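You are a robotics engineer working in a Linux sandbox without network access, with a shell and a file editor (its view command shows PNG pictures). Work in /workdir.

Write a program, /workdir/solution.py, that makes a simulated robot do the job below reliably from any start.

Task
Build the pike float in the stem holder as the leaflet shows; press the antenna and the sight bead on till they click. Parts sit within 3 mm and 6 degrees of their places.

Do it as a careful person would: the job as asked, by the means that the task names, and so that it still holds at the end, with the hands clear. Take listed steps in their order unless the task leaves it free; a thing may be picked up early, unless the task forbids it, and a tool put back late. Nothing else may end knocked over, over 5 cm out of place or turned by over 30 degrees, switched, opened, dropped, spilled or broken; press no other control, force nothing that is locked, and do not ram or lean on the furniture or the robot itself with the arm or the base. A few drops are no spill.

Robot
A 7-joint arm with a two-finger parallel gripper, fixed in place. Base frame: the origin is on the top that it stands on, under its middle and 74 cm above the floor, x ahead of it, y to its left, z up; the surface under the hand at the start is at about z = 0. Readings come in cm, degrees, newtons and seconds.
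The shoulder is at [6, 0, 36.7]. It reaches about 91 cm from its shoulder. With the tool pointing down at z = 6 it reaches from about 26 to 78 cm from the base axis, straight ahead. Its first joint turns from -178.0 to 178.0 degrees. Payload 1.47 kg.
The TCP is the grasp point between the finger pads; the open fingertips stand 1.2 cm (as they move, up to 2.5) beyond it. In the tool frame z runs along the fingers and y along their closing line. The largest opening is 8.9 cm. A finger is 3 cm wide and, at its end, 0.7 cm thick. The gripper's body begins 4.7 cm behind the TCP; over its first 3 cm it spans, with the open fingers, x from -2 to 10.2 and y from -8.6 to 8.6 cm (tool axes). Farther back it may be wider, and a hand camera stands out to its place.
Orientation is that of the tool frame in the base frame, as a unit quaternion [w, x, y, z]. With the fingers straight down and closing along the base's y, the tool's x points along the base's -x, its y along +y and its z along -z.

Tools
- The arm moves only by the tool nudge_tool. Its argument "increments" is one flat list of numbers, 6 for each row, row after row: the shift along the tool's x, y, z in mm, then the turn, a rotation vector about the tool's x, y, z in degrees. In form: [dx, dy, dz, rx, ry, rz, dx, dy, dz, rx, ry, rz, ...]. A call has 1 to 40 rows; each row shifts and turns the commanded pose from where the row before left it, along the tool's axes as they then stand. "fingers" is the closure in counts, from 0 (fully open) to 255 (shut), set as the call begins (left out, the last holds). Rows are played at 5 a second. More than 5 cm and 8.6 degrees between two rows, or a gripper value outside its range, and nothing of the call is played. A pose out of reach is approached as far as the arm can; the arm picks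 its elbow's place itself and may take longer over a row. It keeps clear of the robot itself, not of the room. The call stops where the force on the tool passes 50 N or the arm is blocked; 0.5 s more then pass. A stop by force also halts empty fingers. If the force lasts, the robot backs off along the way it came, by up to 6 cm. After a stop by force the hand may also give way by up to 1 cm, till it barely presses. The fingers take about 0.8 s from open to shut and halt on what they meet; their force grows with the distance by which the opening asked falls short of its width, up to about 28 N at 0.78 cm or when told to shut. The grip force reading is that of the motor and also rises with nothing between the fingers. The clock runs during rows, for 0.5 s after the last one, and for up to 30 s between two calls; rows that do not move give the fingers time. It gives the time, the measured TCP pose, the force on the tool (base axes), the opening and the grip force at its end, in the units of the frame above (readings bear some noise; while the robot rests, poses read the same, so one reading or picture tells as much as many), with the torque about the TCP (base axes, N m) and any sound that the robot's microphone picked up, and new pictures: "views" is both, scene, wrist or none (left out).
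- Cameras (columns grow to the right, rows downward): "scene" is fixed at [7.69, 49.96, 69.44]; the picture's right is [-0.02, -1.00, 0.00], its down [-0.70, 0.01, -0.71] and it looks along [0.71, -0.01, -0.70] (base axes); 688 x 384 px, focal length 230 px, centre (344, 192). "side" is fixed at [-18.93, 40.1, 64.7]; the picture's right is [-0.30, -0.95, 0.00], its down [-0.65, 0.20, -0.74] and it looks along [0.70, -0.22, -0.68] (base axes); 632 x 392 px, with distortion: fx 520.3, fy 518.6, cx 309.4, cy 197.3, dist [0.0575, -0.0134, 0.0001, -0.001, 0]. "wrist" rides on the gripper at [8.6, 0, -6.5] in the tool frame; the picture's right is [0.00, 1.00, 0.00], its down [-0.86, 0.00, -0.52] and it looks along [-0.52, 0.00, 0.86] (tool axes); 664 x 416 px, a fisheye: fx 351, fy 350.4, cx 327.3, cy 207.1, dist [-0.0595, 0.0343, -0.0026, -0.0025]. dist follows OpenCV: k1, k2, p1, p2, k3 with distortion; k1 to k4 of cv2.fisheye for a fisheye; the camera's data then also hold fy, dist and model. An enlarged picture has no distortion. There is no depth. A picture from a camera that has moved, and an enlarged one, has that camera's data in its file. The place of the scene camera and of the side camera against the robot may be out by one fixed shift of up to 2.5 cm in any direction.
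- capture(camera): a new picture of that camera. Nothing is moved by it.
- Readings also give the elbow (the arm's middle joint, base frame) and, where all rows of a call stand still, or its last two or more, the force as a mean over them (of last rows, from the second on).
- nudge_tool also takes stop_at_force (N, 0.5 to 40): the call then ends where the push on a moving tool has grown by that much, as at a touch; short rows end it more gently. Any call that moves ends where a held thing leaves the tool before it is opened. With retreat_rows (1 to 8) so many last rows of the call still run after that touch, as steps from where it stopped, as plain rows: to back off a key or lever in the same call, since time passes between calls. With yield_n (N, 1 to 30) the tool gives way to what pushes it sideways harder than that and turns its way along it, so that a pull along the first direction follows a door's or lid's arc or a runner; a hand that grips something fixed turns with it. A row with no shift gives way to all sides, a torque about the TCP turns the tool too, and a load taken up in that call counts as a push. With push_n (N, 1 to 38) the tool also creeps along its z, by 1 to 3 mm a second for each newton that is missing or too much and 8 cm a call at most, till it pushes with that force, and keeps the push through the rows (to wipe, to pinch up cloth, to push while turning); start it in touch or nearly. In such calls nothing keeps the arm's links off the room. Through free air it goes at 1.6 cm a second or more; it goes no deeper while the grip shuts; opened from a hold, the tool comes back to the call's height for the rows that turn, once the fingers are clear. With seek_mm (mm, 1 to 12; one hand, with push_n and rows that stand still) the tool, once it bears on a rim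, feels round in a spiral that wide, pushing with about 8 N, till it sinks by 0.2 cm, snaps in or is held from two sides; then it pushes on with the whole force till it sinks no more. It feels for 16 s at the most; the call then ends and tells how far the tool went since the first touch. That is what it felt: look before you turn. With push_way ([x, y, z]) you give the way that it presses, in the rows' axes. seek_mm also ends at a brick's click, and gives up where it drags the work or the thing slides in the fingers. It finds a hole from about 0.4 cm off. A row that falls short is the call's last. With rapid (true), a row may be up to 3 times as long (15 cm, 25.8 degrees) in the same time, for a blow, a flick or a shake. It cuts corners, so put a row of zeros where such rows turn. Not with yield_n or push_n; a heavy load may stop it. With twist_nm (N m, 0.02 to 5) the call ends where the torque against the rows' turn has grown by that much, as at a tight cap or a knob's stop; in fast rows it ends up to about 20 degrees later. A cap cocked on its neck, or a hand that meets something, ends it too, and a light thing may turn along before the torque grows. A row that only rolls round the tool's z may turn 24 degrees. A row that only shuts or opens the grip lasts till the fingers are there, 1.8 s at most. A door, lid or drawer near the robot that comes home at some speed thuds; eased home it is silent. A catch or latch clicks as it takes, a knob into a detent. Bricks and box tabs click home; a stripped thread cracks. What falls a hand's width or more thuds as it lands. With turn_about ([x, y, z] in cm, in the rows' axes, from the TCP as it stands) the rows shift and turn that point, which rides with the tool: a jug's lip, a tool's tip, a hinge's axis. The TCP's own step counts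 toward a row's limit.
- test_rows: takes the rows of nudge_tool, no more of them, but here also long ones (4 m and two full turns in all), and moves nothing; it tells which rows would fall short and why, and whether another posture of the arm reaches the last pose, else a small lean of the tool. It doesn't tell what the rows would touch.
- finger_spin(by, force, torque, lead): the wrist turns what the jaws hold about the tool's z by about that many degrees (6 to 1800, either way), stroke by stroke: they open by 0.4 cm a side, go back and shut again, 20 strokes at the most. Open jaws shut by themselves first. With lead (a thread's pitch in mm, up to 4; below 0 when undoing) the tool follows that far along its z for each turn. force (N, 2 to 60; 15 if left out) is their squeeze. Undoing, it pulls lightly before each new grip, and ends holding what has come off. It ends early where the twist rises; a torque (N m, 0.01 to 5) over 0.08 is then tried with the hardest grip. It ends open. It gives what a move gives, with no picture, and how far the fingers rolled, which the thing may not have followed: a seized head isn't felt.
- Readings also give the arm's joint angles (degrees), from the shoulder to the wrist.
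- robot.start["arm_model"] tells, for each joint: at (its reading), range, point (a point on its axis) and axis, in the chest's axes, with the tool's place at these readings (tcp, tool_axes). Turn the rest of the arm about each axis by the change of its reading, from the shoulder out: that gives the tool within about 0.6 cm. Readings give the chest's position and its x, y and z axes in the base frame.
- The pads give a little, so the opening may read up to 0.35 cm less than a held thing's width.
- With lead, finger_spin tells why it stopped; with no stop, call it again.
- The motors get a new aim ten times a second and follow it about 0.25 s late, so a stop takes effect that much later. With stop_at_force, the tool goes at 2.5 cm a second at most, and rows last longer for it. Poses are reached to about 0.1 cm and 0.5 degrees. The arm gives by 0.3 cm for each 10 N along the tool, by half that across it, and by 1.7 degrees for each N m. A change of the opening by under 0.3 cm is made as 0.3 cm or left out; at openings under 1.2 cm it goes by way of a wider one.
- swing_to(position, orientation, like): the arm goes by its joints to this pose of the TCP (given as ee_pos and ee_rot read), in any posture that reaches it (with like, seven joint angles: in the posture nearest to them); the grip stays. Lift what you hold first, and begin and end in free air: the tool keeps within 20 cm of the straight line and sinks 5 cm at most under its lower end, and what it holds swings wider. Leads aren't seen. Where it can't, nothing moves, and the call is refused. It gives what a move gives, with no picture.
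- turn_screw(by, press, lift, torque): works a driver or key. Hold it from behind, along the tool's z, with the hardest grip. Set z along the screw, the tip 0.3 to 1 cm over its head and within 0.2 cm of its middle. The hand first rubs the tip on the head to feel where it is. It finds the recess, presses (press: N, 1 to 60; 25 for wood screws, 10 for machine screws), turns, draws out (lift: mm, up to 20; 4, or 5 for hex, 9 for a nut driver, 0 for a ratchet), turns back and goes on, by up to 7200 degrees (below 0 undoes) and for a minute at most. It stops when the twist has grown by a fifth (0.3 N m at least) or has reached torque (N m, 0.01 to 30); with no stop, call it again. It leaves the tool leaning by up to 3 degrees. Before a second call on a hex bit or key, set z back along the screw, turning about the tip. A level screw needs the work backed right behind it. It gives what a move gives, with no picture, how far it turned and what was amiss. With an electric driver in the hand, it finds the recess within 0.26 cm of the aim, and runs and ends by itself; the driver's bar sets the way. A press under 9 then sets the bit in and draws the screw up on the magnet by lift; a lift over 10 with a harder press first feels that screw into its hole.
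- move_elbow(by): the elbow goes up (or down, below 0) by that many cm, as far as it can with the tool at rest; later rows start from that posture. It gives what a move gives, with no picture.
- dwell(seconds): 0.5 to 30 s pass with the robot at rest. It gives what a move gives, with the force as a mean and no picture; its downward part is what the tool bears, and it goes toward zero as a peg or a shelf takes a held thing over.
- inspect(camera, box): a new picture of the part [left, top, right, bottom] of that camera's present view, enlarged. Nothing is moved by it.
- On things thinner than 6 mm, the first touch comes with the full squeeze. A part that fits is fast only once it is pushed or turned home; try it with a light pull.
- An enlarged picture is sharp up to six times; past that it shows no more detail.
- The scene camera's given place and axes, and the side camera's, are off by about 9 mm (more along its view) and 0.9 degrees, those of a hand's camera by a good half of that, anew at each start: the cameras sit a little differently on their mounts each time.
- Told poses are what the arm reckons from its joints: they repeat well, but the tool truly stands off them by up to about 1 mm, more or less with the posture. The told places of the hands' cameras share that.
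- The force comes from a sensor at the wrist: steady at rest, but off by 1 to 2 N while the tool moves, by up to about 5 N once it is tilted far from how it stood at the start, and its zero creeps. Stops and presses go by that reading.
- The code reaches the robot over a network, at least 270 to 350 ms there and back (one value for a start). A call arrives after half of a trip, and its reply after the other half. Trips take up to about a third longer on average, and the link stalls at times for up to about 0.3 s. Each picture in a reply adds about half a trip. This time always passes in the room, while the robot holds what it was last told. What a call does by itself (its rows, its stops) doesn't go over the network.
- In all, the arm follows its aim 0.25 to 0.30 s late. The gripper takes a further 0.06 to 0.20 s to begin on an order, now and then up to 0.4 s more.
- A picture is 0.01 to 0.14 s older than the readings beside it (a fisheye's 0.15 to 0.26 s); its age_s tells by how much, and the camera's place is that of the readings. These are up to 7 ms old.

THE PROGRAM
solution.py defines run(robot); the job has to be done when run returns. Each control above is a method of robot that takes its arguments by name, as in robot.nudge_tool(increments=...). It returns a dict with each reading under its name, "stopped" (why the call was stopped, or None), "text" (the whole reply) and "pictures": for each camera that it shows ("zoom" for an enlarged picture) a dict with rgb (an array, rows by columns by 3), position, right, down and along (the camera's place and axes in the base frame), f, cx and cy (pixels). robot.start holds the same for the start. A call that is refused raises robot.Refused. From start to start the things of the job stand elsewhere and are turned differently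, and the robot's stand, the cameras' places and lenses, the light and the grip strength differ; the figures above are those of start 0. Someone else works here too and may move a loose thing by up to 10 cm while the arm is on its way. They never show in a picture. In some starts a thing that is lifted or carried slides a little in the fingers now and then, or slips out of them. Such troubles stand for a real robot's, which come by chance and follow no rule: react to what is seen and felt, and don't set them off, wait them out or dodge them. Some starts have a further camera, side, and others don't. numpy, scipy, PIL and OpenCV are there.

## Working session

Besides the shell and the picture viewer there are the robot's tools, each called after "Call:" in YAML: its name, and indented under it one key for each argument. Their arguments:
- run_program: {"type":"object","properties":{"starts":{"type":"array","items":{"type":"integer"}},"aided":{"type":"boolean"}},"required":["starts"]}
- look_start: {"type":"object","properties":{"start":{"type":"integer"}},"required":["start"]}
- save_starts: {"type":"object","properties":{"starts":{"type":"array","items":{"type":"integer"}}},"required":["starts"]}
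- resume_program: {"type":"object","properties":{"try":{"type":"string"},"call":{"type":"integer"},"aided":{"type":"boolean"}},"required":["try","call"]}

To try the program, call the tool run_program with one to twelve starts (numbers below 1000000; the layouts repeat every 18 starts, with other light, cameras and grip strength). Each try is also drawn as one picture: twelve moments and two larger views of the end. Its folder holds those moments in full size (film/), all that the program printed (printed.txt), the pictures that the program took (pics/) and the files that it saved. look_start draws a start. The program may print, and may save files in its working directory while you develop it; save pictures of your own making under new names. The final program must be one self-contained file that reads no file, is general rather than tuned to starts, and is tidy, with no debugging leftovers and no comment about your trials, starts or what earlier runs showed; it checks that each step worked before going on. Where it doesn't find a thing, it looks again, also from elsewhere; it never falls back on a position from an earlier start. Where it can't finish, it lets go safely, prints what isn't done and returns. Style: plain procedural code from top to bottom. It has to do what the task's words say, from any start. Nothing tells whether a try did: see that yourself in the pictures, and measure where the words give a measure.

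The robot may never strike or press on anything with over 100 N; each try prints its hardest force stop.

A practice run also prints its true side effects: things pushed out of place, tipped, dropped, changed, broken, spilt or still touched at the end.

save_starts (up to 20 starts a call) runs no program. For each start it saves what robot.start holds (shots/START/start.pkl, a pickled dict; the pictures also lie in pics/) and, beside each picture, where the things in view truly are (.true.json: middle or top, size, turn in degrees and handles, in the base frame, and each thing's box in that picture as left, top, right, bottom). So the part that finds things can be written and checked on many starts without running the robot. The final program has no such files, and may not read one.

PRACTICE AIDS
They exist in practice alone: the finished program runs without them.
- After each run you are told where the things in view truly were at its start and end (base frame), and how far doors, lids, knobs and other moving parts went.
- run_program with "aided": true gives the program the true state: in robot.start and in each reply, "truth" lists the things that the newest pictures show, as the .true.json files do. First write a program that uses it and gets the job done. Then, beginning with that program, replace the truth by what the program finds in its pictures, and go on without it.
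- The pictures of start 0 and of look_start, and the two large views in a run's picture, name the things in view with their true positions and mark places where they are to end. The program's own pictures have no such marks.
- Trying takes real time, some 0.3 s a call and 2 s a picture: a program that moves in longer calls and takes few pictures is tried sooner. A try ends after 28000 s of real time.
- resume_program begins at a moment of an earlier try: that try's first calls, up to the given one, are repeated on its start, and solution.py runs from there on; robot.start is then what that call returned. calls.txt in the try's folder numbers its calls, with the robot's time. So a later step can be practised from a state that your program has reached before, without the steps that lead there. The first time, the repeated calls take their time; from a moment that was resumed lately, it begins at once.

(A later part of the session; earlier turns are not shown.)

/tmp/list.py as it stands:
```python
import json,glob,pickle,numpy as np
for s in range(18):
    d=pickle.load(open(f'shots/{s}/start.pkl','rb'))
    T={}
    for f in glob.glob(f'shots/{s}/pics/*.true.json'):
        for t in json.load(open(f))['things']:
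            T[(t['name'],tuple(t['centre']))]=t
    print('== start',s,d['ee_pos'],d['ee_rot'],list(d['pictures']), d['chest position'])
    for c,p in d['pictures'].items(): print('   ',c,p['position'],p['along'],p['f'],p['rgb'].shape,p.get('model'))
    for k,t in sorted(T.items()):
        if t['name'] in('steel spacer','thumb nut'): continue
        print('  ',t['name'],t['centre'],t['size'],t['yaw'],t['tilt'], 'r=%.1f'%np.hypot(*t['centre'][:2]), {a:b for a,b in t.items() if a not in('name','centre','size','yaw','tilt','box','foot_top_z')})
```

```bash
cd /workdir; python3 /tmp/list.py | tail -n +231
```

```text
   stock red and navy float [65.8, -35.0, 30.2] [4.2, 1.4, 1.4] -154.0 5 r=74.5 {}
   white collar [63.1, 12.5, 0.5] [1.4, 1.3, 1.0] -28.0 0 r=64.3 {}
== start 15 [45.83, -6.6, 30.43] [0.0, 0.0, 1.0, 0.0] ['scene', 'wrist', 'side'] [-0.01, -0.01, 36.69]
    scene [63.43  2.98 89.39] [-0.2131  0.2431 -0.9463] 474.5 (384, 688, 3) None
    wrist [37.2  -6.6  36.94] [ 5.194e-01 -2.000e-04 -8.545e-01] 351.0 (416, 664, 3) fisheye
    side [-25.87  36.2   54.63] [ 0.828  -0.1374 -0.5437] 519.7 (392, 632, 3) radial
   balsa belly [20.6, 45.9, 2.4] [4.6, 4.4, 4.8] -27.0 0 r=50.3 {}
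   black band [57.1, 21.8, 0.5] [4.6, 4.4, 0.9] 2.0 0 r=61.1 {}
   blue-lidded stock jar [55.7, -35.0, 37.1] [8.7, 8.7, 16.0] 180.0 0 r=65.8 {}
   float stem [22.8, 20.0, 8.6] [1.2, 1.2, 15.2] -3.0 0 r=30.3 {}
   large brass ring [44.7, 25.0, 0.5] [2.1, 2.0, 0.9] -141.0 0 r=51.2 {}
   lime antenna [23.5, 36.0, 3.8] [1.2, 1.1, 5.6] -3.0 0 r=43.0 {}
   orange crown [40.2, 34.7, 1.5] [4.6, 4.4, 3.0] -27.0 0 r=53.1 {}
   red sight bead [60.9, 35.6, 1.0] [2.3, 2.2, 2.0] 25.0 0 r=70.5 {}
   small steel ring [27.2, 11.9, 0.5] [1.5, 1.4, 0.9] 127.0 0 r=29.7 {}
   stock red and navy float [57.3, -32.6, 30.2] [4.2, 1.4, 1.4] 158.0 40 r=65.9 {}
   white collar [36.1, 17.1, 0.5] [1.4, 1.3, 1.0] 157.0 0 r=39.9 {}
== start 16 [45.56, -8.29, 33.31] [0.001, 0.001, 1.0, 0.001] ['scene', 'wrist', 'side'] [-0.0, 0.02, 36.71]
    scene [37.23  1.64 90.99] [ 0.2206  0.306  -0.9261] 527.5 (384, 688, 3) None
    wrist [36.94 -8.26 39.82] [ 0.5182  0.0018 -0.8553] 351.0 (416, 664, 3) fisheye
    side [-37.01  34.77  81.17] [ 0.775  -0.1604 -0.6112] 520.3 (392, 632, 3) radial
   balsa belly [53.0, 11.2, 2.4] [4.6, 4.4, 4.8] -16.0 0 r=54.2 {}
   black band [69.3, 27.9, 0.5] [4.6, 4.4, 0.9] 89.0 0 r=74.7 {}
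   blue-lidded stock jar [70.7, -40.0, 37.1] [8.7, 8.7, 16.0] 180.0 0 r=81.2 {}
   float stem [38.0, 15.8, 8.6] [1.2, 1.2, 15.2] -1.0 0 r=41.2 {}
   large brass ring [46.9, 27.0, 0.5] [2.1, 2.0, 0.9] -126.0 0 r=54.1 {}
   lime antenna [38.3, 31.8, 3.8] [1.2, 1.1, 5.6] -1.0 0 r=49.8 {}
   orange crown [52.8, 31.0, 1.5] [4.6, 4.4, 3.0] 8.0 0 r=61.2 {}
   red sight bead [69.7, 9.5, 1.0] [2.3, 2.2, 2.0] -96.0 0 r=70.3 {}
   small steel ring [61.8, 26.2, 0.5] [1.5, 1.4, 0.9] 116.0 0 r=67.1 {}
   stock red and navy float [69.8, -38.3, 30.2] [4.2, 1.4, 1.4] 31.0 3 r=79.6 {}
   stock red and navy float [69.9, -40.3, 31.2] [4.2, 1.4, 1.4] -68.0 43 r=80.7 {}
   stock red and navy float [70.8, -40.0, 30.2] [4.2, 1.4, 1.4] -154.0 5 r=81.3 {}
   white collar [34.1, 40.0, 0.5] [1.4, 1.3, 1.0] 20.0 0 r=52.6 {}
== start 17 [37.3, 10.53, 35.33] [0.0, 0.0, 1.0, 0.0] ['scene', 'wrist', 'side'] [-0.0, -0.0, 36.69]
    scene [60.57  6.52 97.06] [-0.2894  0.1416 -0.9467] 527.5 (384, 688, 3) None
    wrist [28.65 10.57 41.84] [ 0.5184 -0.0012 -0.8551] 351.0 (416, 664, 3) fisheye
    side [-10.79  44.95  71.12] [ 0.6018 -0.2928 -0.7431] 520.3 (392, 632, 3) radial
   balsa belly [47.4, 13.9, 2.4] [4.6, 4.4, 4.8] 175.0 0 r=49.4 {}
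   black band [38.8, 6.3, 0.5] [4.6, 4.4, 0.9] -118.0 0 r=39.3 {}
   float stem [28.5, 22.1, 8.6] [1.2, 1.2, 15.2] 2.0 0 r=36.1 {}
   large brass ring [43.5, 41.4, 0.5] [2.1, 2.0, 0.9] 35.0 0 r=60.1 {}
   lime antenna [27.8, 38.1, 3.8] [1.2, 1.1, 5.6] 2.0 0 r=47.2 {}
   orange crown [56.3, 18.1, 1.5] [4.6, 4.4, 3.0] -82.0 0 r=59.1 {}
   peg board [28.1, 30.3, 1.7] [8.0, 22.5, 3.4] 2.0 0 r=41.3 {}
   red sight bead [48.3, 34.8, 1.0] [2.3, 2.2, 2.0] 63.0 0 r=59.5 {}
   small steel ring [42.1, 16.8, 0.5] [1.5, 1.4, 0.9] -57.0 0 r=45.3 {}
   white collar [50.2, 45.5, 0.5] [1.4, 1.3, 1.0] -77.0 0 r=67.8 {}
```

View /workdir/dev/sheet_scene0.png

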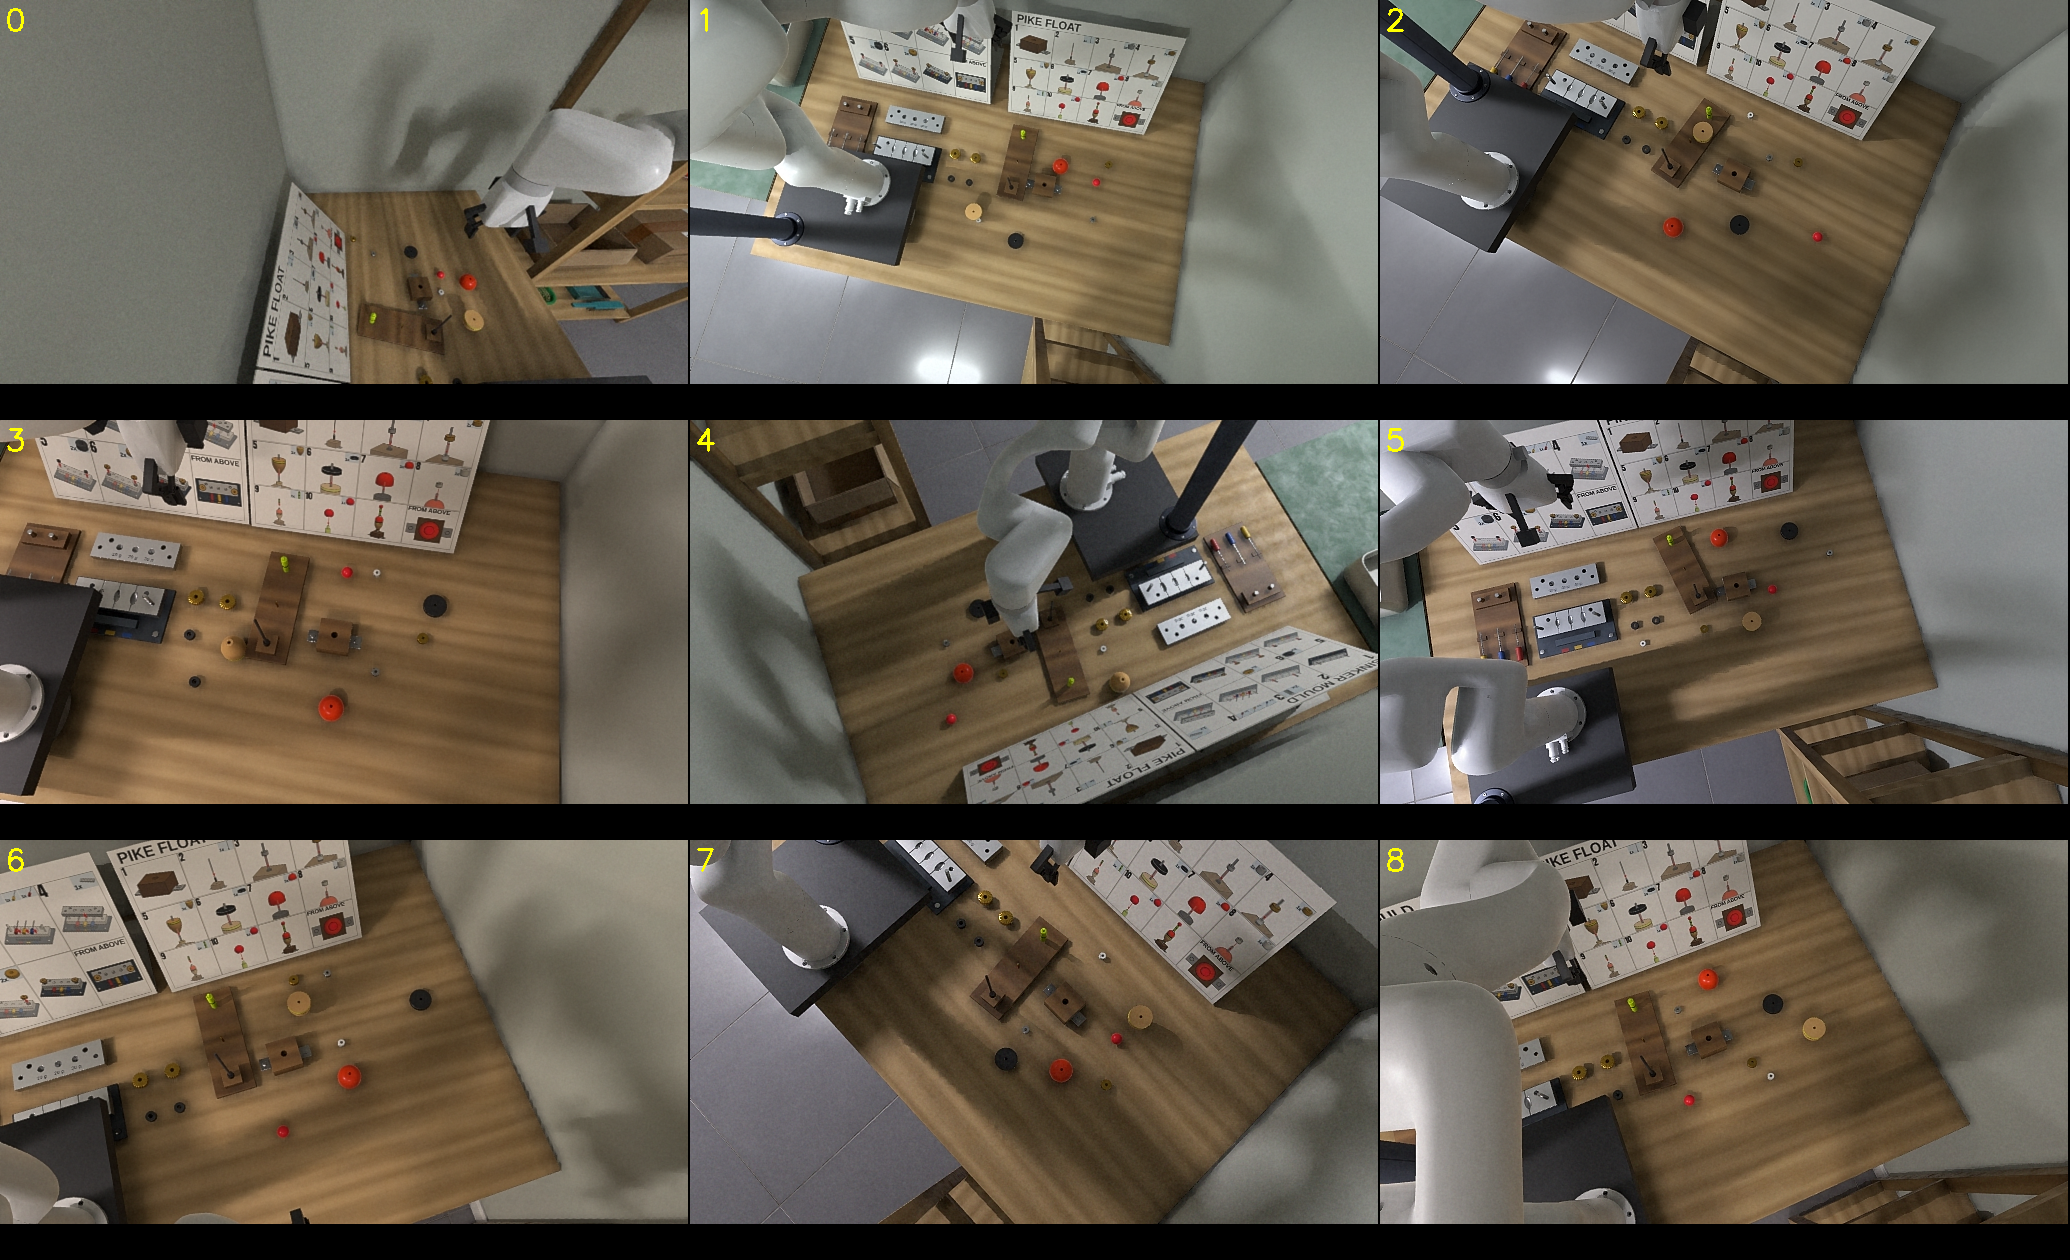

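View /workdir/dev/sheet_scene1.png

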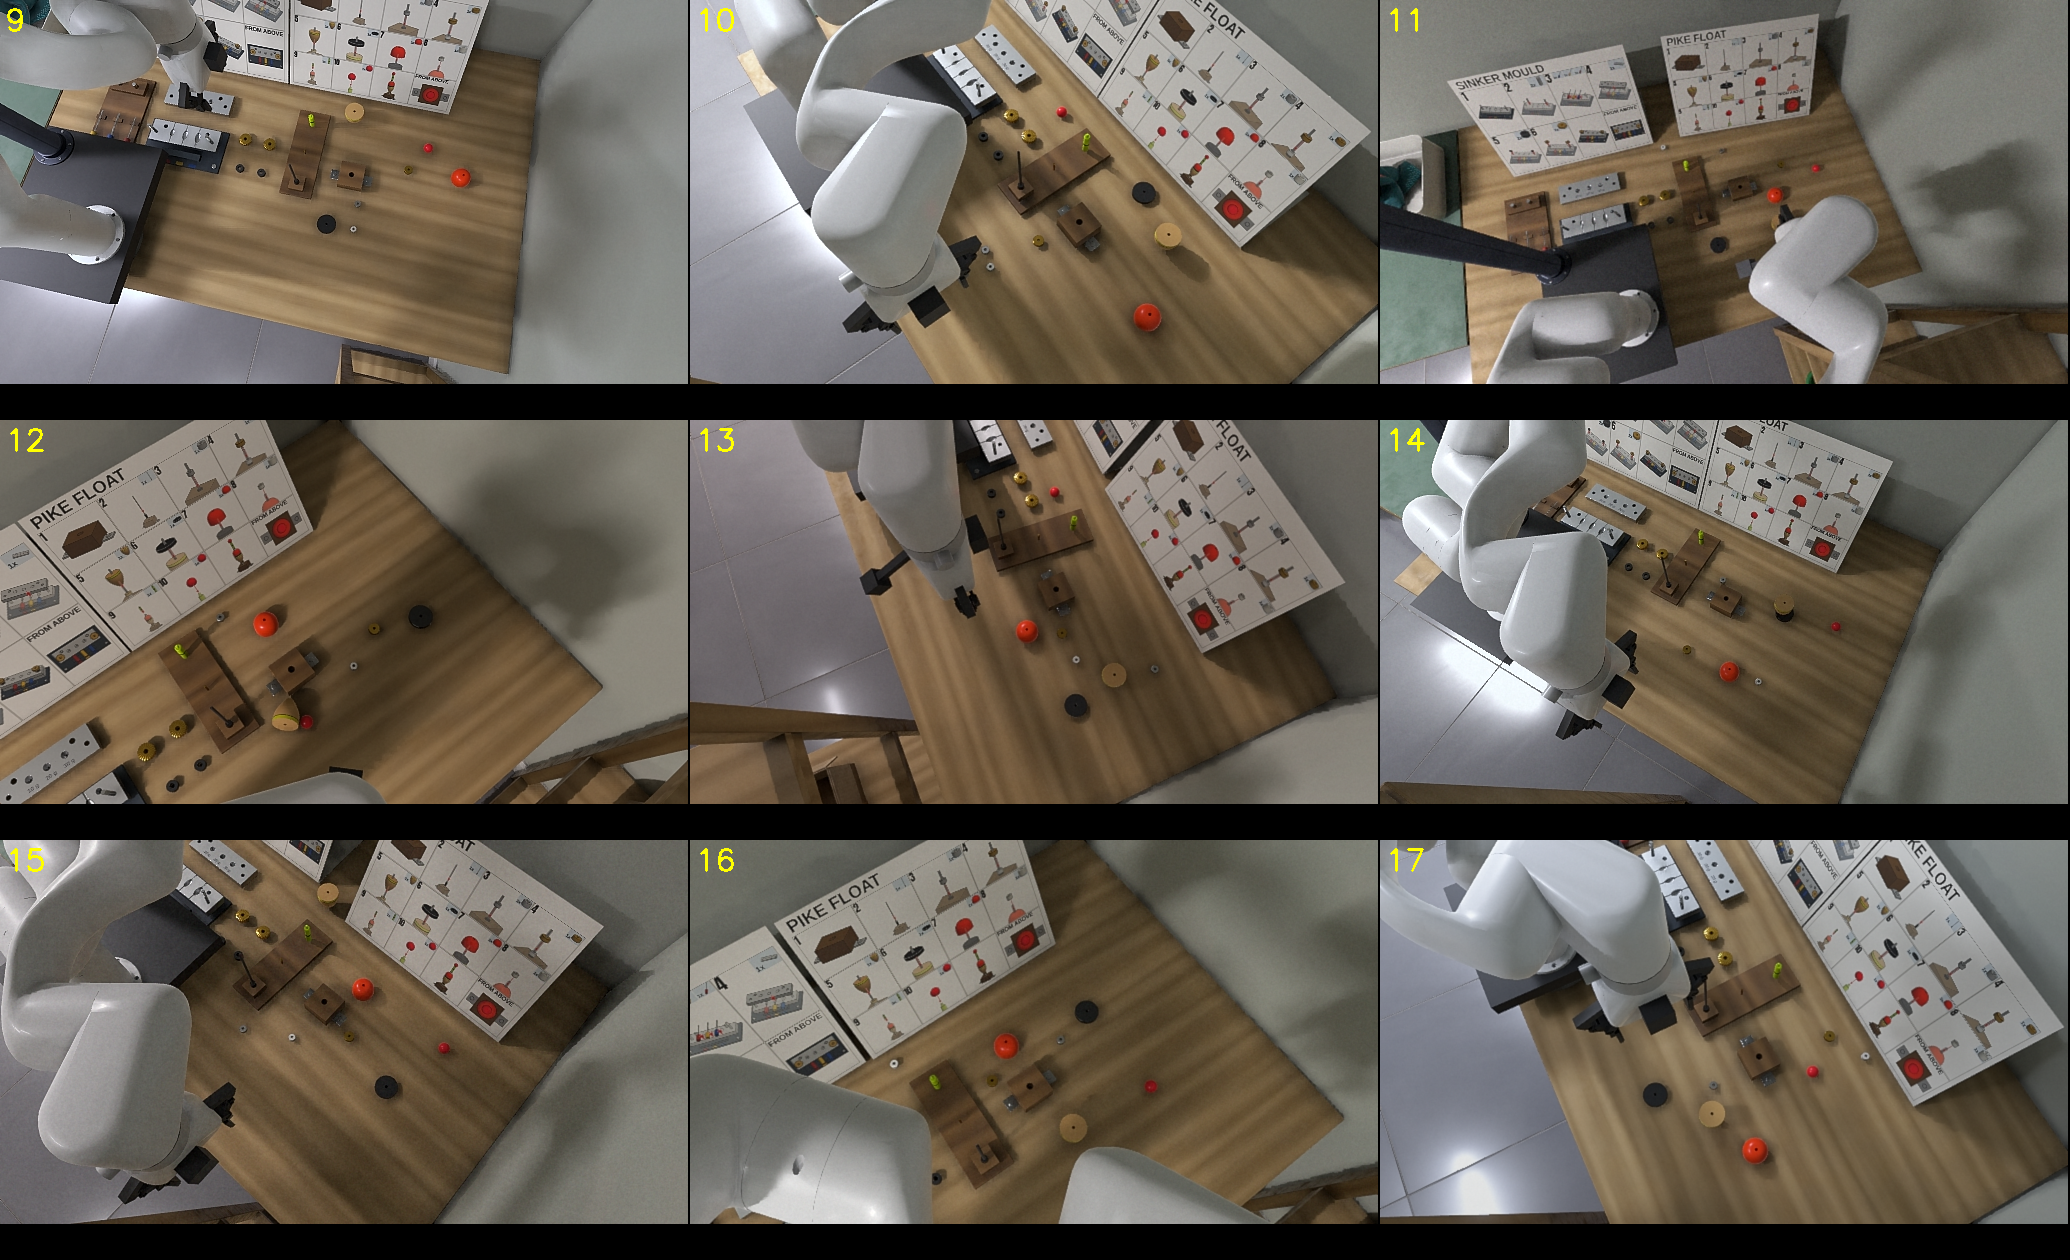

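```bash
cd /workdir; cat > solution.py <<'E'
import numpy as np, cv2
def run(robot):
    print([a for a in dir(robot) if not a.startswith('_')])
    for i,box in enumerate([[430,20,690,200],[430,100,600,260],[500,50,688,260]]):
        r=robot.inspect(camera='scene',box=[box[0],box[1],min(box[2],688),box[3]])
        p=r['pictures']['zoom']
        print(r['text'],{a:(b if a!='rgb' else b.shape) for a,b in p.items()})
    r=robot.inspect(camera='wrist',box=[200,100,400,300])
    p=r['pictures']['zoom']
    print(r['text'],{a:(b if a!='rgb' else b.shape) for a,b in p.items()})
    r=robot.inspect(camera='wrist',box=[300,150,360,210])
    p=r['pictures']['zoom']
    print(r['text'],{a:(b if a!='rgb' else b.shape) for a,b in p.items()})
    r=robot.inspect(camera='wrist',box=[0,0,664,416])
    p=r['pictures']['zoom']
    print(r['text'],{a:(b if a!='rgb' else b.shape) for a,b in p.items()})
    r=robot.capture(camera='wrist')
    print(r.keys(), r['text'])
    print(robot.start.get('truth'))
E
```

```text
(no output)
```

Call:
run_program:
  starts: [10]
  aided: true

```text
start 10: the program ran to its end; ended at 4 s after 7 calls; force stops 0; side effects: none; picture: runs/003_start10/film.png
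truly, at the start (base frame, cm): float stem middle [29.0, 22.2, 8.6], turned 0.0 degrees; small steel ring middle [35.0, 9.8, 0.5], turned -1.0 degrees; large brass ring middle [39.3, 18.9, 0.5], turned 123.0 degrees; balsa belly middle [53.4, 37.6, 2.4], turned -125.0 degrees; black band middle [43.3, 41.5, 0.5], turned 57.0 degrees; orange crown middle [62.2, 25.8, 1.5], turned 60.0 degrees; white collar middle [38.3, 8.7, 0.5], turned -7.0 degrees; lime antenna middle [29.0, 38.2, 3.8], turned 0.0 degrees; red sight bead middle [18.9, 39.9, 1.0], turned -130.0 degrees; stock red and navy float middle [62.3, -32.6, 30.2], turned 158.0 degrees; blue-lidded stock jar middle [60.7, -35.0, 37.1], turned 180.0 degrees
truly, at the end (base frame, cm): float stem middle [29.0, 22.2, 8.6], turned 0.0 degrees; small steel ring middle [35.0, 9.8, 0.5], turned -1.0 degrees; large brass ring middle [39.3, 18.9, 0.5], turned 123.0 degrees; balsa belly middle [53.4, 37.6, 2.4], turned -125.0 degrees; black band middle [43.3, 41.5, 0.5], turned 57.0 degrees; orange crown middle [62.2, 25.8, 1.5], turned 60.0 degrees; white collar middle [38.3, 8.7, 0.5], turned -7.0 degrees; lime antenna middle [29.0, 38.2, 3.8], turned 0.0 degrees; red sight bead middle [18.9, 39.9, 1.0], turned -130.0 degrees; stock red and navy float middle [62.3, -32.6, 30.2], turned 158.0 degrees; blue-lidded stock jar middle [60.7, -35.0, 37.1], turned 180.0 degrees
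 964.6, 'cx': 59.0, 'cy': 259.7, 'age_s': 0.123, 'rgb': (384, 688, 3)}
3.03 times; it has an f, cx and cy of its own {'position': array([37.59, -3.23, 36.22]), 'right': array([-0.0017,  1.    , -0.0011]), 'down': array([0.8569, 0.0021, 0.5154]), 'along': array([ 0.5154, -0.    , -0.8569]), 'f': 1064.6, 'cx': 427.2, 'cy': 357.0, 'age_s': 0.174, 'rgb': (664, 664, 3)}
7.06 times; it has an f, cx and cy of its own {'position': array([37.59, -3.23, 36.22]), 'right': array([-0.0018,  1.    , -0.0011]), 'down': array([0.8569, 0.0021, 0.5154]), 'along': array([ 0.5154, -0.    , -0.8569]), 'f': 2477.0, 'cx': 312.5, 'cy': 526.1, 'age_s': 0.175, 'rgb': (664, 664, 3)}
0.44 times; it has an f, cx and cy of its own {'position': array([37.59, -3.23, 36.22]), 'right': array([-0.0017,  1.    , -0.0011]), 'down': array([0.8569, 0.0021, 0.5154]), 'along': array([ 0.5154, -0.    , -0.8569]), 'f': 154.8, 'cx': 331.8, 'cy': 331.8, 'age_s': 0.163, 'rgb': (664, 664, 3)}
dict_keys(['stopped', 'text', 'taken', 'truth', 'pictures']) taken
[{'name': 'float stem', 'centre': [29.0, 22.2, 8.6], 'size': [1.2, 1.2, 15.2], 'yaw': 0.0, 'tilt': 0, 'foot_top_z': [1.0, 16.2]}, {'name': 'small steel ring', 'centre': [35.0, 9.8, 0.5], 'size': [1.5, 1.4, 0.9], 'yaw': -1.0, 'tilt': 0, 'foot_top_z': [0.0, 0.9]}, {'name': 'large brass ring', 'centre': [39.3, 18.9, 0.5], 'size': [2.1, 2.0, 0.9], 'yaw': 123.0, 'tilt': 0, 'foot_top_z': [0.0, 0.9]}, {'name': 'balsa belly', 'centre': [53.4, 37.6, 2.4], 'size': [4.6, 4.4, 4.8], 'yaw': -125.0, 'tilt': 0, 'foot_top_z': [0.0, 4.8]}, {'name': 'black band', 'centre': [43.3, 41.5, 0.5], 'size': [4.6, 4.4, 0.9], 'yaw': 57.0, 'tilt': 0, 'foot_top_z': [0.0, 0.9]}, {'name': 'orange crown', 'centre': [62.2, 25.8, 1.5], 'size': [4.6, 4.4, 3.0], 'yaw': 60.0, 'tilt': 0, 'foot_top_z':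 [0.0, 3.0]}, {'name': 'white collar', 'centre': [38.3, 8.7, 0.5], 'size': [1.4, 1.3, 1.0], 'yaw': -7.0, 'tilt': 0, 'foot_top_z': [0.0, 1.0]}, {'name': 'lime antenna', 'centre': [29.0, 38.2, 3.8], 'size': [1.2, 1.1, 5.6], 'yaw': 0.0, 'tilt': 0, 'foot_top_z': [1.0, 6.6]}, {'name': 'red sight bead', 'centre': [18.9, 39.9, 1.0], 'size': [2.3, 2.2, 2.0], 'yaw': -130.0, 'tilt': 0, 'foot_top_z': [0.0, 2.0]}, {'name': 'stock red and navy float', 'centre': [62.3, -32.6, 30.2], 'size': [4.2, 1.4, 1.4], 'yaw': 158.0, 'tilt': 40, 'foot_top_z': [29.1, 31.4]}, {'name': 'blue-lidded stock jar', 'centre': [60.7, -35.0, 37.1], 'size': [8.7, 8.7, 16.0], 'yaw': 180.0, 'tilt': 0, 'foot_top_z': [29.1, 45.1]}]
```

```bash
cd /workdir; ls runs/003_start10 runs/003_start10/*/; cat runs/003_start10/calls.txt; head -c 1500 runs/003_start10/printed.txt
```

```text
runs/003_start10:
calls.txt
film
film.png
pics
printed.txt
solution.py

runs/003_start10/film/:
00_0s.png
01_0s.png
02_0s.png
03_0s.png
04_0s.png
05_0s.png
06_4s.png
07_4s.png
08_4s.png
09_4s.png
10_4s.png
11_4s.png

runs/003_start10/pics/:
000_scene.json
000_scene.png
000_side.json
000_side.png
000_wrist.json
000_wrist.png
001_zoom.json
001_zoom.png
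002_zoom.json
002_zoom.png
003_zoom.json
003_zoom.png
004_zoom.json
004_zoom.png
005_zoom.json
005_zoom.png
006_zoom.json
006_zoom.png
007_wrist.json
007_wrist.png
1 0.2 s inspect
2 0.7 s inspect
3 1.2 s inspect
4 1.7 s inspect
5 2.2 s inspect
6 2.7 s inspect
7 3.2 s capture
['Refused', 'start']
2.13 times; it has an f, cx and cy of its own {'position': array([67.5 , -2.05, 91.41]), 'right': array([0.5839, 0.8118, 0.    ]), 'down': array([ 0.7241, -0.5208, -0.4522]), 'along': array([-0.3671,  0.264 , -0.8919]), 'f': 1125.4, 'cx': -45.9, 'cy': 366.9, 'age_s': 0.111, 'rgb': (384, 688, 3)}
2.40 times; it has an f, cx and cy of its own {'position': array([67.5 , -2.05, 91.41]), 'right': array([0.5839, 0.8118, 0.    ]), 'down': array([ 0.7241, -0.5208, -0.4522]), 'along': array([-0.3671,  0.264 , -0.8919]), 'f': 1266.0, 'cx': -66.4, 'cy': 220.8, 'age_s': 0.122, 'rgb': (384, 688, 3)}
1.83 times; it has an f, cx and cy of its own {'position': array([67.5 , -2.05, 91.41]), 'right': array([0.5839, 0.8118, 0.    ]), 'down': array([ 0.7241, -0.5208, -0.4522]), 'along': array([-0.3671,  0.264 , -0.8919]), 'f': 964.6, 'cx': 59.0, 'cy': 259.7, 'age_s': 0.123, 'rgb': (384, 688, 3)}
3.03 times; it has an f, cx and cy of its own {'position': array([37.59, -3.23, 36.22]), 'right': array([-0.0017,  1.    , -0.0011]), 'down': array([0.8569, 0.0021, 0.5154]), 'along': array([ 0.5154, -0.    , -0.8569]), 'f': 1064.6, 'cx': 427.2, 'cy': 357.0, 'age_s': 0.174, 'rgb': (664, 664, 3)}
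7.06 times; it has an f, cx and cy of its own {'position': array([37.59, -3.23, 36.22]), 'right': array([-0.0018,  1.    , -0.0011]), 'down': array([0.8569, 0.0021, 0.5154]), 'along': array([ 0.5154, -0.    , -0.8569]), 'f': 2477.0, 'cx': 312.5, 'cy': 526.1, 'age_s': 0.175, 'rgb': (664, 664, 
```

View /workdir/runs/003_start10/film.png

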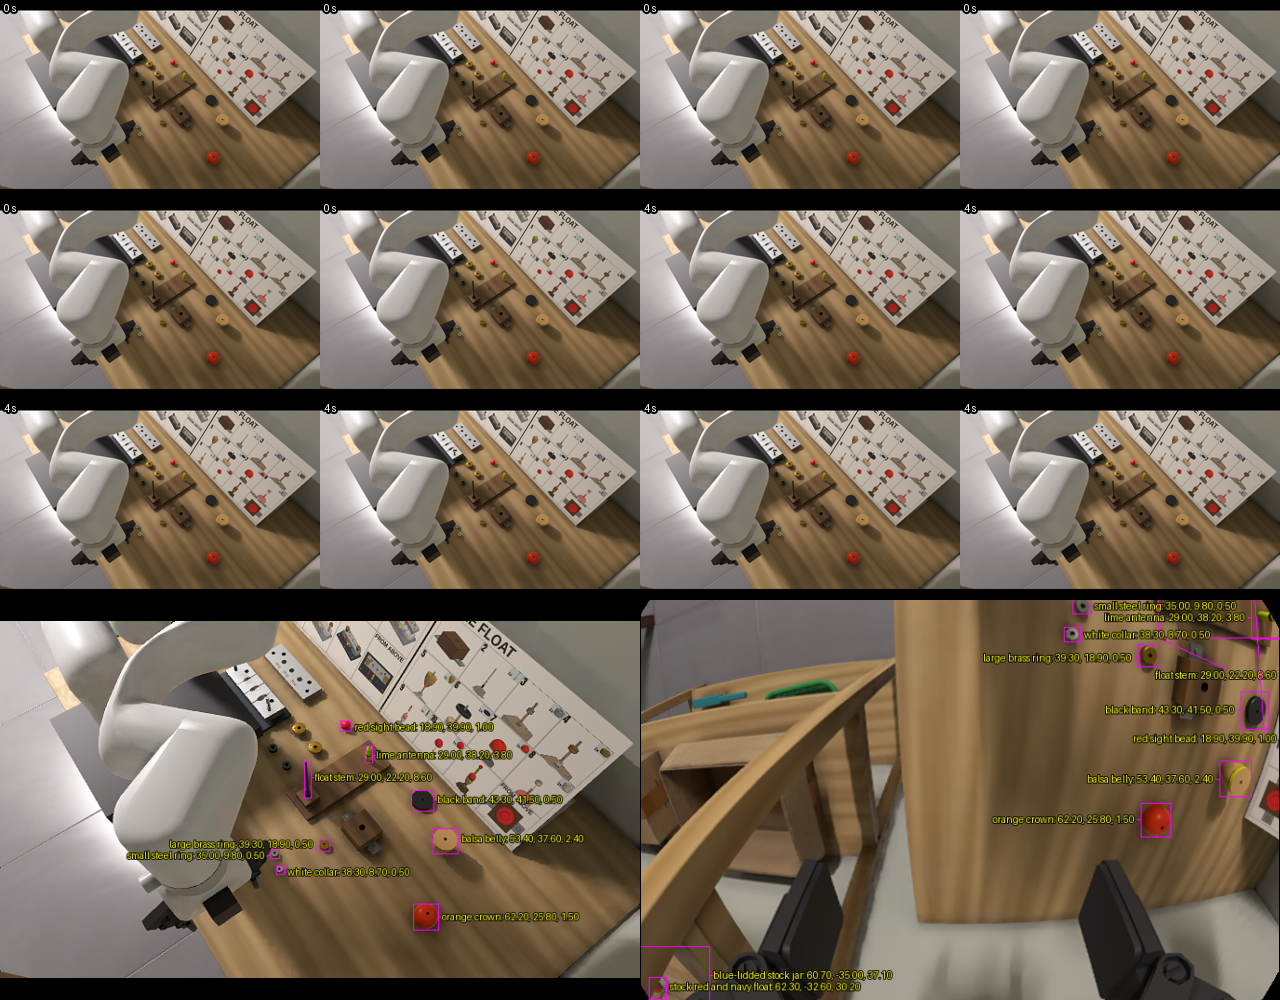

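```bash
cd /workdir; cat > dev/lib0.py <<'E'
import numpy as np, cv2
from scipy.spatial.transform import Rotation as Rot
S={}
def quat_R(q): return Rot.from_quat([q[1],q[2],q[3],q[0]]).as_matrix()
def R_quat(R):
    q=Rot.from_matrix(R).as_quat(); return [q[3],q[0],q[1],q[2]]
def down(yaw,pitch=0.):
    return Rot.from_euler('z',yaw,degrees=True).as_matrix()@Rot.from_euler('y',-pitch,degrees=True).as_matrix()@np.diag([-1.,1,-1])
def note(r):
    if 'ee_pos' in r:
        S['p']=np.array(r['ee_pos'],float); S['R']=quat_R(r['ee_rot']); S['r']=r
    return r
def rows_to(p0,R0,p1,R1,step=4.0,turn=8.0):
    rv=Rot.from_matrix(R0.T@R1).as_rotvec()
    n=max(1,int(np.ceil(max(np.linalg.norm(p1-p0)/step,np.degrees(np.linalg.norm(rv))/turn))))
    rows=[];R=R0
    for i in range(n):
        rows.append(list(R.T@(p1-p0)/n*10)+list(np.degrees(rv)/n))
        R=R@Rot.from_rotvec(rv/n).as_matrix()
    return rows
def goto(robot,p,R=None,step=4.0,**kw):
    R=S['R'] if R is None else R
    rows=rows_to(S['p'],S['R'],np.array(p,float),R,step)
    for i in range(0,len(rows),40):
        r=note(robot.nudge_tool(increments=[float(v) for row in rows[i:i+40] for v in row],**kw))
    return r
def brief(r,tag=''):
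    print(tag,'|',r['text'].replace('\n','; '))
E
cat dev/lib0.py > solution.py; cat >> solution.py <<'E'
def run(robot):
    note(robot.start)
    brief(goto(robot,[42,22,30],down(90,35),views='wrist'))
    for box in [[130,20,330,220],[330,20,530,220],[130,150,330,350],[330,150,530,350]]:
        robot.inspect(camera='wrist',box=box)
    brief(goto(robot,[42,28,24],down(90,35),views='wrist'))
    brief(goto(robot,[42,22,30],down(0,0),views='wrist'))
    brief(goto(robot,[46,22,14],down(0,0),views='wrist'))
    robot.inspect(camera='wrist',box=[230,100,430,300])
    brief(goto(robot,[46,22,30],down(0,0)))
    brief(goto(robot,[29,22.2,22],down(90,0),views='wrist'))
    robot.inspect(camera='wrist',box=[230,100,430,300])
    brief(goto(robot,[29,38.2,14],down(90,0),views='wrist'))
    robot.inspect(camera='wrist',box=[230,100,430,300])
    brief(goto(robot,[29,38.2,30],down(90,0),views='wrist',fingers=255))
E
```

```text
(no output)
```

Call:
run_program:
  starts: [10]
  aided: true

```text
start 10: the program ran to its end; ended at 24 s after 15 calls; force stops 0; side effects: none; picture: runs/004_start10/film.png
truly, at the start (base frame, cm): float stem middle [29.0, 22.2, 8.6], turned 0.0 degrees; small steel ring middle [35.0, 9.8, 0.5], turned -1.0 degrees; large brass ring middle [39.3, 18.9, 0.5], turned 123.0 degrees; balsa belly middle [53.4, 37.6, 2.4], turned -125.0 degrees; black band middle [43.3, 41.5, 0.5], turned 57.0 degrees; orange crown middle [62.2, 25.8, 1.5], turned 60.0 degrees; white collar middle [38.3, 8.7, 0.5], turned -7.0 degrees; lime antenna middle [29.0, 38.2, 3.8], turned 0.0 degrees; red sight bead middle [18.9, 39.9, 1.0], turned -130.0 degrees; stock red and navy float middle [62.3, -32.6, 30.2], turned 158.0 degrees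; blue-lidded stock jar middle [60.7, -35.0, 37.1], turned 180.0 degrees
truly, at the end (base frame, cm): float stem middle [29.0, 22.2, 8.6], turned 0.0 degrees; small steel ring middle [35.0, 9.8, 0.5], turned -1.0 degrees; large brass ring middle [39.3, 18.9, 0.5], turned 123.0 degrees; balsa belly middle [53.4, 37.6, 2.4], turned -125.0 degrees; black band middle [43.3, 41.5, 0.5], turned 57.0 degrees; orange crown middle [62.2, 25.8, 1.5], turned 60.0 degrees; white collar middle [38.3, 8.7, 0.5], turned -7.0 degrees; lime antenna middle [29.0, 38.2, 3.8], turned 0.0 degrees; red sight bead middle [18.9, 39.9, 1.0], turned -130.0 degrees; peg board middle [29.0, 30.4, 1.7], turned 0.0 degrees; thumb nut middle [19.8, 30.7, 0.8], turned 0.0 degrees; pike float leaflet middle [41.5, 58.1, 13.3], turned 0.0 degrees; thumb nut middle [13.5, 30.7, 0.8], turned 0.0 degrees; steel spacer middle [19.5, 23.2, 0.5], turned 0.0 degrees; steel spacer middle [14.0, 23.2, 0.5], turned 0.0 degrees; sinker mould leaflet middle [-1.0, 58.1, 13.3], turned 0.0 degrees
; chest position: [-0.0, -0.01, 36.7]; chest axes: [[1.0, 0.0, 0.0], [0.0, 1.0, 0.0], [0.0, 0.0, 1.0]]
 | clock: 12.8; ee_pos: [45.97, 22.03, 13.91]; ee_rot: [0.0, 0.0, 1.0, 0.0]; ft_force: [0.2, 0.1, -0.3]; moment: [-0.02, 0.03, 0.0]; opening: 8.88; finger_force: 0.0; joint angles: [103.9, 81.1, -89.1, 124.7, 83.2, 84.2, 159.6]; elbow: [4.19, 29.39, 41.18]; joints allow a turn about the tool's z of: [10.0, -360.0]; chest position: [-0.0, -0.01, 36.7]; chest axes: [[1.0, 0.0, 0.0], [0.0, 1.0, 0.0], [0.0, 0.0, 1.0]]
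 | clock: 15.3; ee_pos: [45.98, 21.89, 30.12]; ee_rot: [0.001, 0.0, 1.0, 0.001]; ft_force: [-0.1, 0.1, -0.2]; moment: [-0.02, 0.0, -0.01]; opening: 8.88; finger_force: 0.0; joint angles: [103.3, 72.0, -108.2, 116.7, 65.8, 97.2, 162.2]; elbow: [4.6, 27.81, 47.31]; joints allow a turn about the tool's z of: [10.0, -360.0]; chest position: [-0.0, -0.01, 36.7]; chest axes: [[1.0, 0.0, 0.0], [0.0, 1.0, 0.0], [0.0, 0.0, 1.0]]
 | clock: 19.3; ee_pos: [30.42, 22.17, 22.69]; ee_rot: [-0.002, -0.659, 0.752, 0.0]; ft_force: [0.1, -0.2, -0.1]; moment: [0.03, 0.02, 0.01]; opening: 8.88; finger_force: 0.0; joint angles: [121.8, 116.2, -118.1, 144.6, 83.3, 127.3, 79.1]; elbow: [-4.49, 25.69, 26.03]; out of reach, approached as far as the arm can: row 12 (row 12: the arm would meet the robot's body; short by 1.6 cm and 8.0 degrees); joints allow a turn about the tool's z of: [90.0, 0.0]; chest position: [-0.0, -0.01, 36.7]; chest axes: [[1.0, 0.0, 0.0], [0.0, 1.0, 0.0], [0.0, 0.0, 1.0]]
 | clock: 21.1; ee_pos: [30.29, 23.52, 21.95]; ee_rot: [-0.001, -0.663, 0.749, 0.001]; ft_force: [-0.3, -0.1, -0.4]; moment: [0.0, -0.04, 0.0]; opening: 8.88; finger_force: 0.1; joint angles: [122.9, 117.6, -117.1, 143.9, 86.1, 127.9, 81.5]; elbow: [-4.79, 25.31, 25.31]; out of reach, approached as far as the arm can: row 1 (row 1: the arm would meet the robot's body; short by 2.1 cm and 1.0 degrees); joints allow a turn about the tool's z of: [90.0, -10.0]; chest position: [-0.0, -0.01, 36.7]; chest axes: [[1.0, 0.0, 0.0], [0.0, 1.0, 0.0], [0.0, 0.0, 1.0]]
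 | clock: 23.6; ee_pos: [28.96, 38.2, 30.09]; ee_rot: [0.001, -0.706, 0.708, 0.001]; ft_force: [-0.2, -0.2, -0.2]; moment: [0.02, -0.03, 0.0]; opening: 0.0; finger_force: 18.9; joint angles: [119.7, 102.1, -125.6, 117.0, 84.9, 127.0, 95.0]; elbow: [-4.79, 27.6, 33.59]; joints allow a turn about the tool's z of: [80.0, -10.0]; chest position: [-0.0, -0.01, 36.7]; chest axes: [[1.0, 0.0, 0.0], [0.0, 1.0, 0.0], [0.0, 0.0, 1.0]]
```

```bash
cd /workdir; cat runs/004_start10/printed.txt | cut -c1-520; ls runs/004_start10/pics; cd runs/004_start10/pics; python3 -c "
import cv2,numpy as np
ims=[cv2.imread(f'00{i}_zoom.png') for i in (2,3,4,5)]
print([i.shape for i in ims])
cv2.imwrite('/workdir/dev/leaf.png',np.vstack([np.hstack(ims[:2]),np.hstack(ims[2:])]))"
```

```text
 | clock: 3.2; ee_pos: [42.01, 22.08, 29.98]; ee_rot: [-0.213, 0.675, -0.673, -0.212]; ft_force: [0.1, -1.0, 0.2]; moment: [0.1, 0.03, 0.0]; opening: 8.88; finger_force: 0.0; joint angles: [117.2, 43.1, -113.2, 138.2, 74.9, 84.1, 60.2]; elbow: [1.8, 18.72, 59.48]; joints allow a turn about the tool's z of: [110.0, -240.0]; chest position: [-0.0, -0.01, 36.7]; chest axes: [[1.0, 0.0, 0.0], [0.0, 1.0, 0.0], [0.0, 0.0, 1.0]]
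 | clock: 6.9; ee_pos: [41.96, 27.9, 23.94]; ee_rot: [-0.213, 0.674, -0.674, -0.213]; ft_force: [0.0, -0.9, 0.5]; moment: [0.06, 0.01, 0.0]; opening: 8.88; finger_force: 0.0; joint angles: [114.8, 42.8, -97.4, 138.0, 85.5, 74.8, 60.6]; elbow: [2.62, 19.81, 58.71]; joints allow a turn about the tool's z of: [110.0, -240.0]; chest position: [-0.0, -0.01, 36.7]; chest axes: [[1.0, 0.0, 0.0], [0.0, 1.0, 0.0], [0.0, 0.0, 1.0]]
 | clock: 10.7; ee_pos: [42.08, 22.02, 30.1]; ee_rot: [0.001, 0.001, 1.0, -0.002]; ft_force: [0.4, 0.1, -0.3]; moment: [-0.01, 0.06, 0.0]; opening: 8.88; finger_force: 0.0; joint angles: [111.2, 73.2, -111.1, 123.2, 64.0, 97.2, 163.2]; elbow: [0.59, 27.4, 46.99]; joints allow a turn about the tool's z of: [10.0, -160.0]; chest position: [-0.0, -0.01, 36.7]; chest axes: [[1.0, 0.0, 0.0], [0.0, 1.0, 0.0], [0.0, 0.0, 1.0]]
 | clock: 12.8; ee_pos: [45.97, 22.03, 13.91]; ee_rot: [0.0, 0.0, 1.0, 0.0]; ft_force: [0.2, 0.1, -0.3]; moment: [-0.02, 0.03, 0.0]; opening: 8.88; finger_force: 0.0; joint angles: [103.9, 81.1, -89.1, 124.7, 83.2, 84.2, 159.6]; elbow: [4.19, 29.39, 41.18]; joints allow a turn about the tool's z of: [10.0, -360.0]; chest position: [-0.0, -0.01, 36.7]; chest axes: [[1.0, 0.0, 0.0], [0.0, 1.0, 0.0], [0.0, 0.0, 1.0]]
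 | clock: 15.3; ee_pos: [45.98, 21.89, 30.12]; ee_rot: [0.001, 0.0, 1.0, 0.001]; ft_force: [-0.1, 0.1, -0.2]; moment: [-0.02, 0.0, -0.01]; opening: 8.88; finger_force: 0.0; joint angles: [103.3, 72.0, -108.2, 116.7, 65.8, 97.2, 162.2]; elbow: [4.6, 27.81, 47.31]; joints allow a turn about the tool's z of: [10.0, -360.0]; chest position: [-0.0, -0.01, 36.7]; chest axes: [[1.0, 0.0, 0.0], [0.0, 1.0, 0.0], [0.0, 0.0, 1.0]]
 | clock: 19.3; ee_pos: [30.42, 22.17, 22.69]; ee_rot: [-0.002, -0.659, 0.752, 0.0]; ft_force: [0.1, -0.2, -0.1]; moment: [0.03, 0.02, 0.01]; opening: 8.88; finger_force: 0.0; joint angles: [121.8, 116.2, -118.1, 144.6, 83.3, 127.3, 79.1]; elbow: [-4.49, 25.69, 26.03]; out of reach, approached as far as the arm can: row 12 (row 12: the arm would meet the robot's body; short by 1.6 cm and 8.0 degrees); joints allow a turn about the tool's z of: [90.0, 0.0]; chest position: [-0.0, -0.01, 36.7]; chest axes: [[1.0, 0.0
 | clock: 21.1; ee_pos: [30.29, 23.52, 21.95]; ee_rot: [-0.001, -0.663, 0.749, 0.001]; ft_force: [-0.3, -0.1, -0.4]; moment: [0.0, -0.04, 0.0]; opening: 8.88; finger_force: 0.1; joint angles: [122.9, 117.6, -117.1, 143.9, 86.1, 127.9, 81.5]; elbow: [-4.79, 25.31, 25.31]; out of reach, approached as far as the arm can: row 1 (row 1: the arm would meet the robot's body; short by 2.1 cm and 1.0 degrees); joints allow a turn about the tool's z of: [90.0, -10.0]; chest position: [-0.0, -0.01, 36.7]; chest axes: [[1.0, 0
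 | clock: 23.6; ee_pos: [28.96, 38.2, 30.09]; ee_rot: [0.001, -0.706, 0.708, 0.001]; ft_force: [-0.2, -0.2, -0.2]; moment: [0.02, -0.03, 0.0]; opening: 0.0; finger_force: 18.9; joint angles: [119.7, 102.1, -125.6, 117.0, 84.9, 127.0, 95.0]; elbow: [-4.79, 27.6, 33.59]; joints allow a turn about the tool's z of: [80.0, -10.0]; chest position: [-0.0, -0.01, 36.7]; chest axes: [[1.0, 0.0, 0.0], [0.0, 1.0, 0.0], [0.0, 0.0, 1.0]]
000_scene.json
000_scene.png
000_side.json
000_side.png
000_wrist.json
000_wrist.png
001_wrist.json
001_wrist.png
002_zoom.json
002_zoom.png
003_zoom.json
003_zoom.png
004_zoom.json
004_zoom.png
005_zoom.json
005_zoom.png
007_wrist.json
007_wrist.png
008_wrist.json
008_wrist.png
010_wrist.json
010_wrist.png
011_zoom.json
011_zoom.png
013_wrist.json
013_wrist.png
015_zoom.json
015_zoom.png
016_wrist.json
016_wrist.png
017_zoom.json
017_zoom.png
018_wrist.json
018_wrist.png
[(664, 664, 3), (664, 664, 3), (664, 664, 3), (664, 664, 3)]
```

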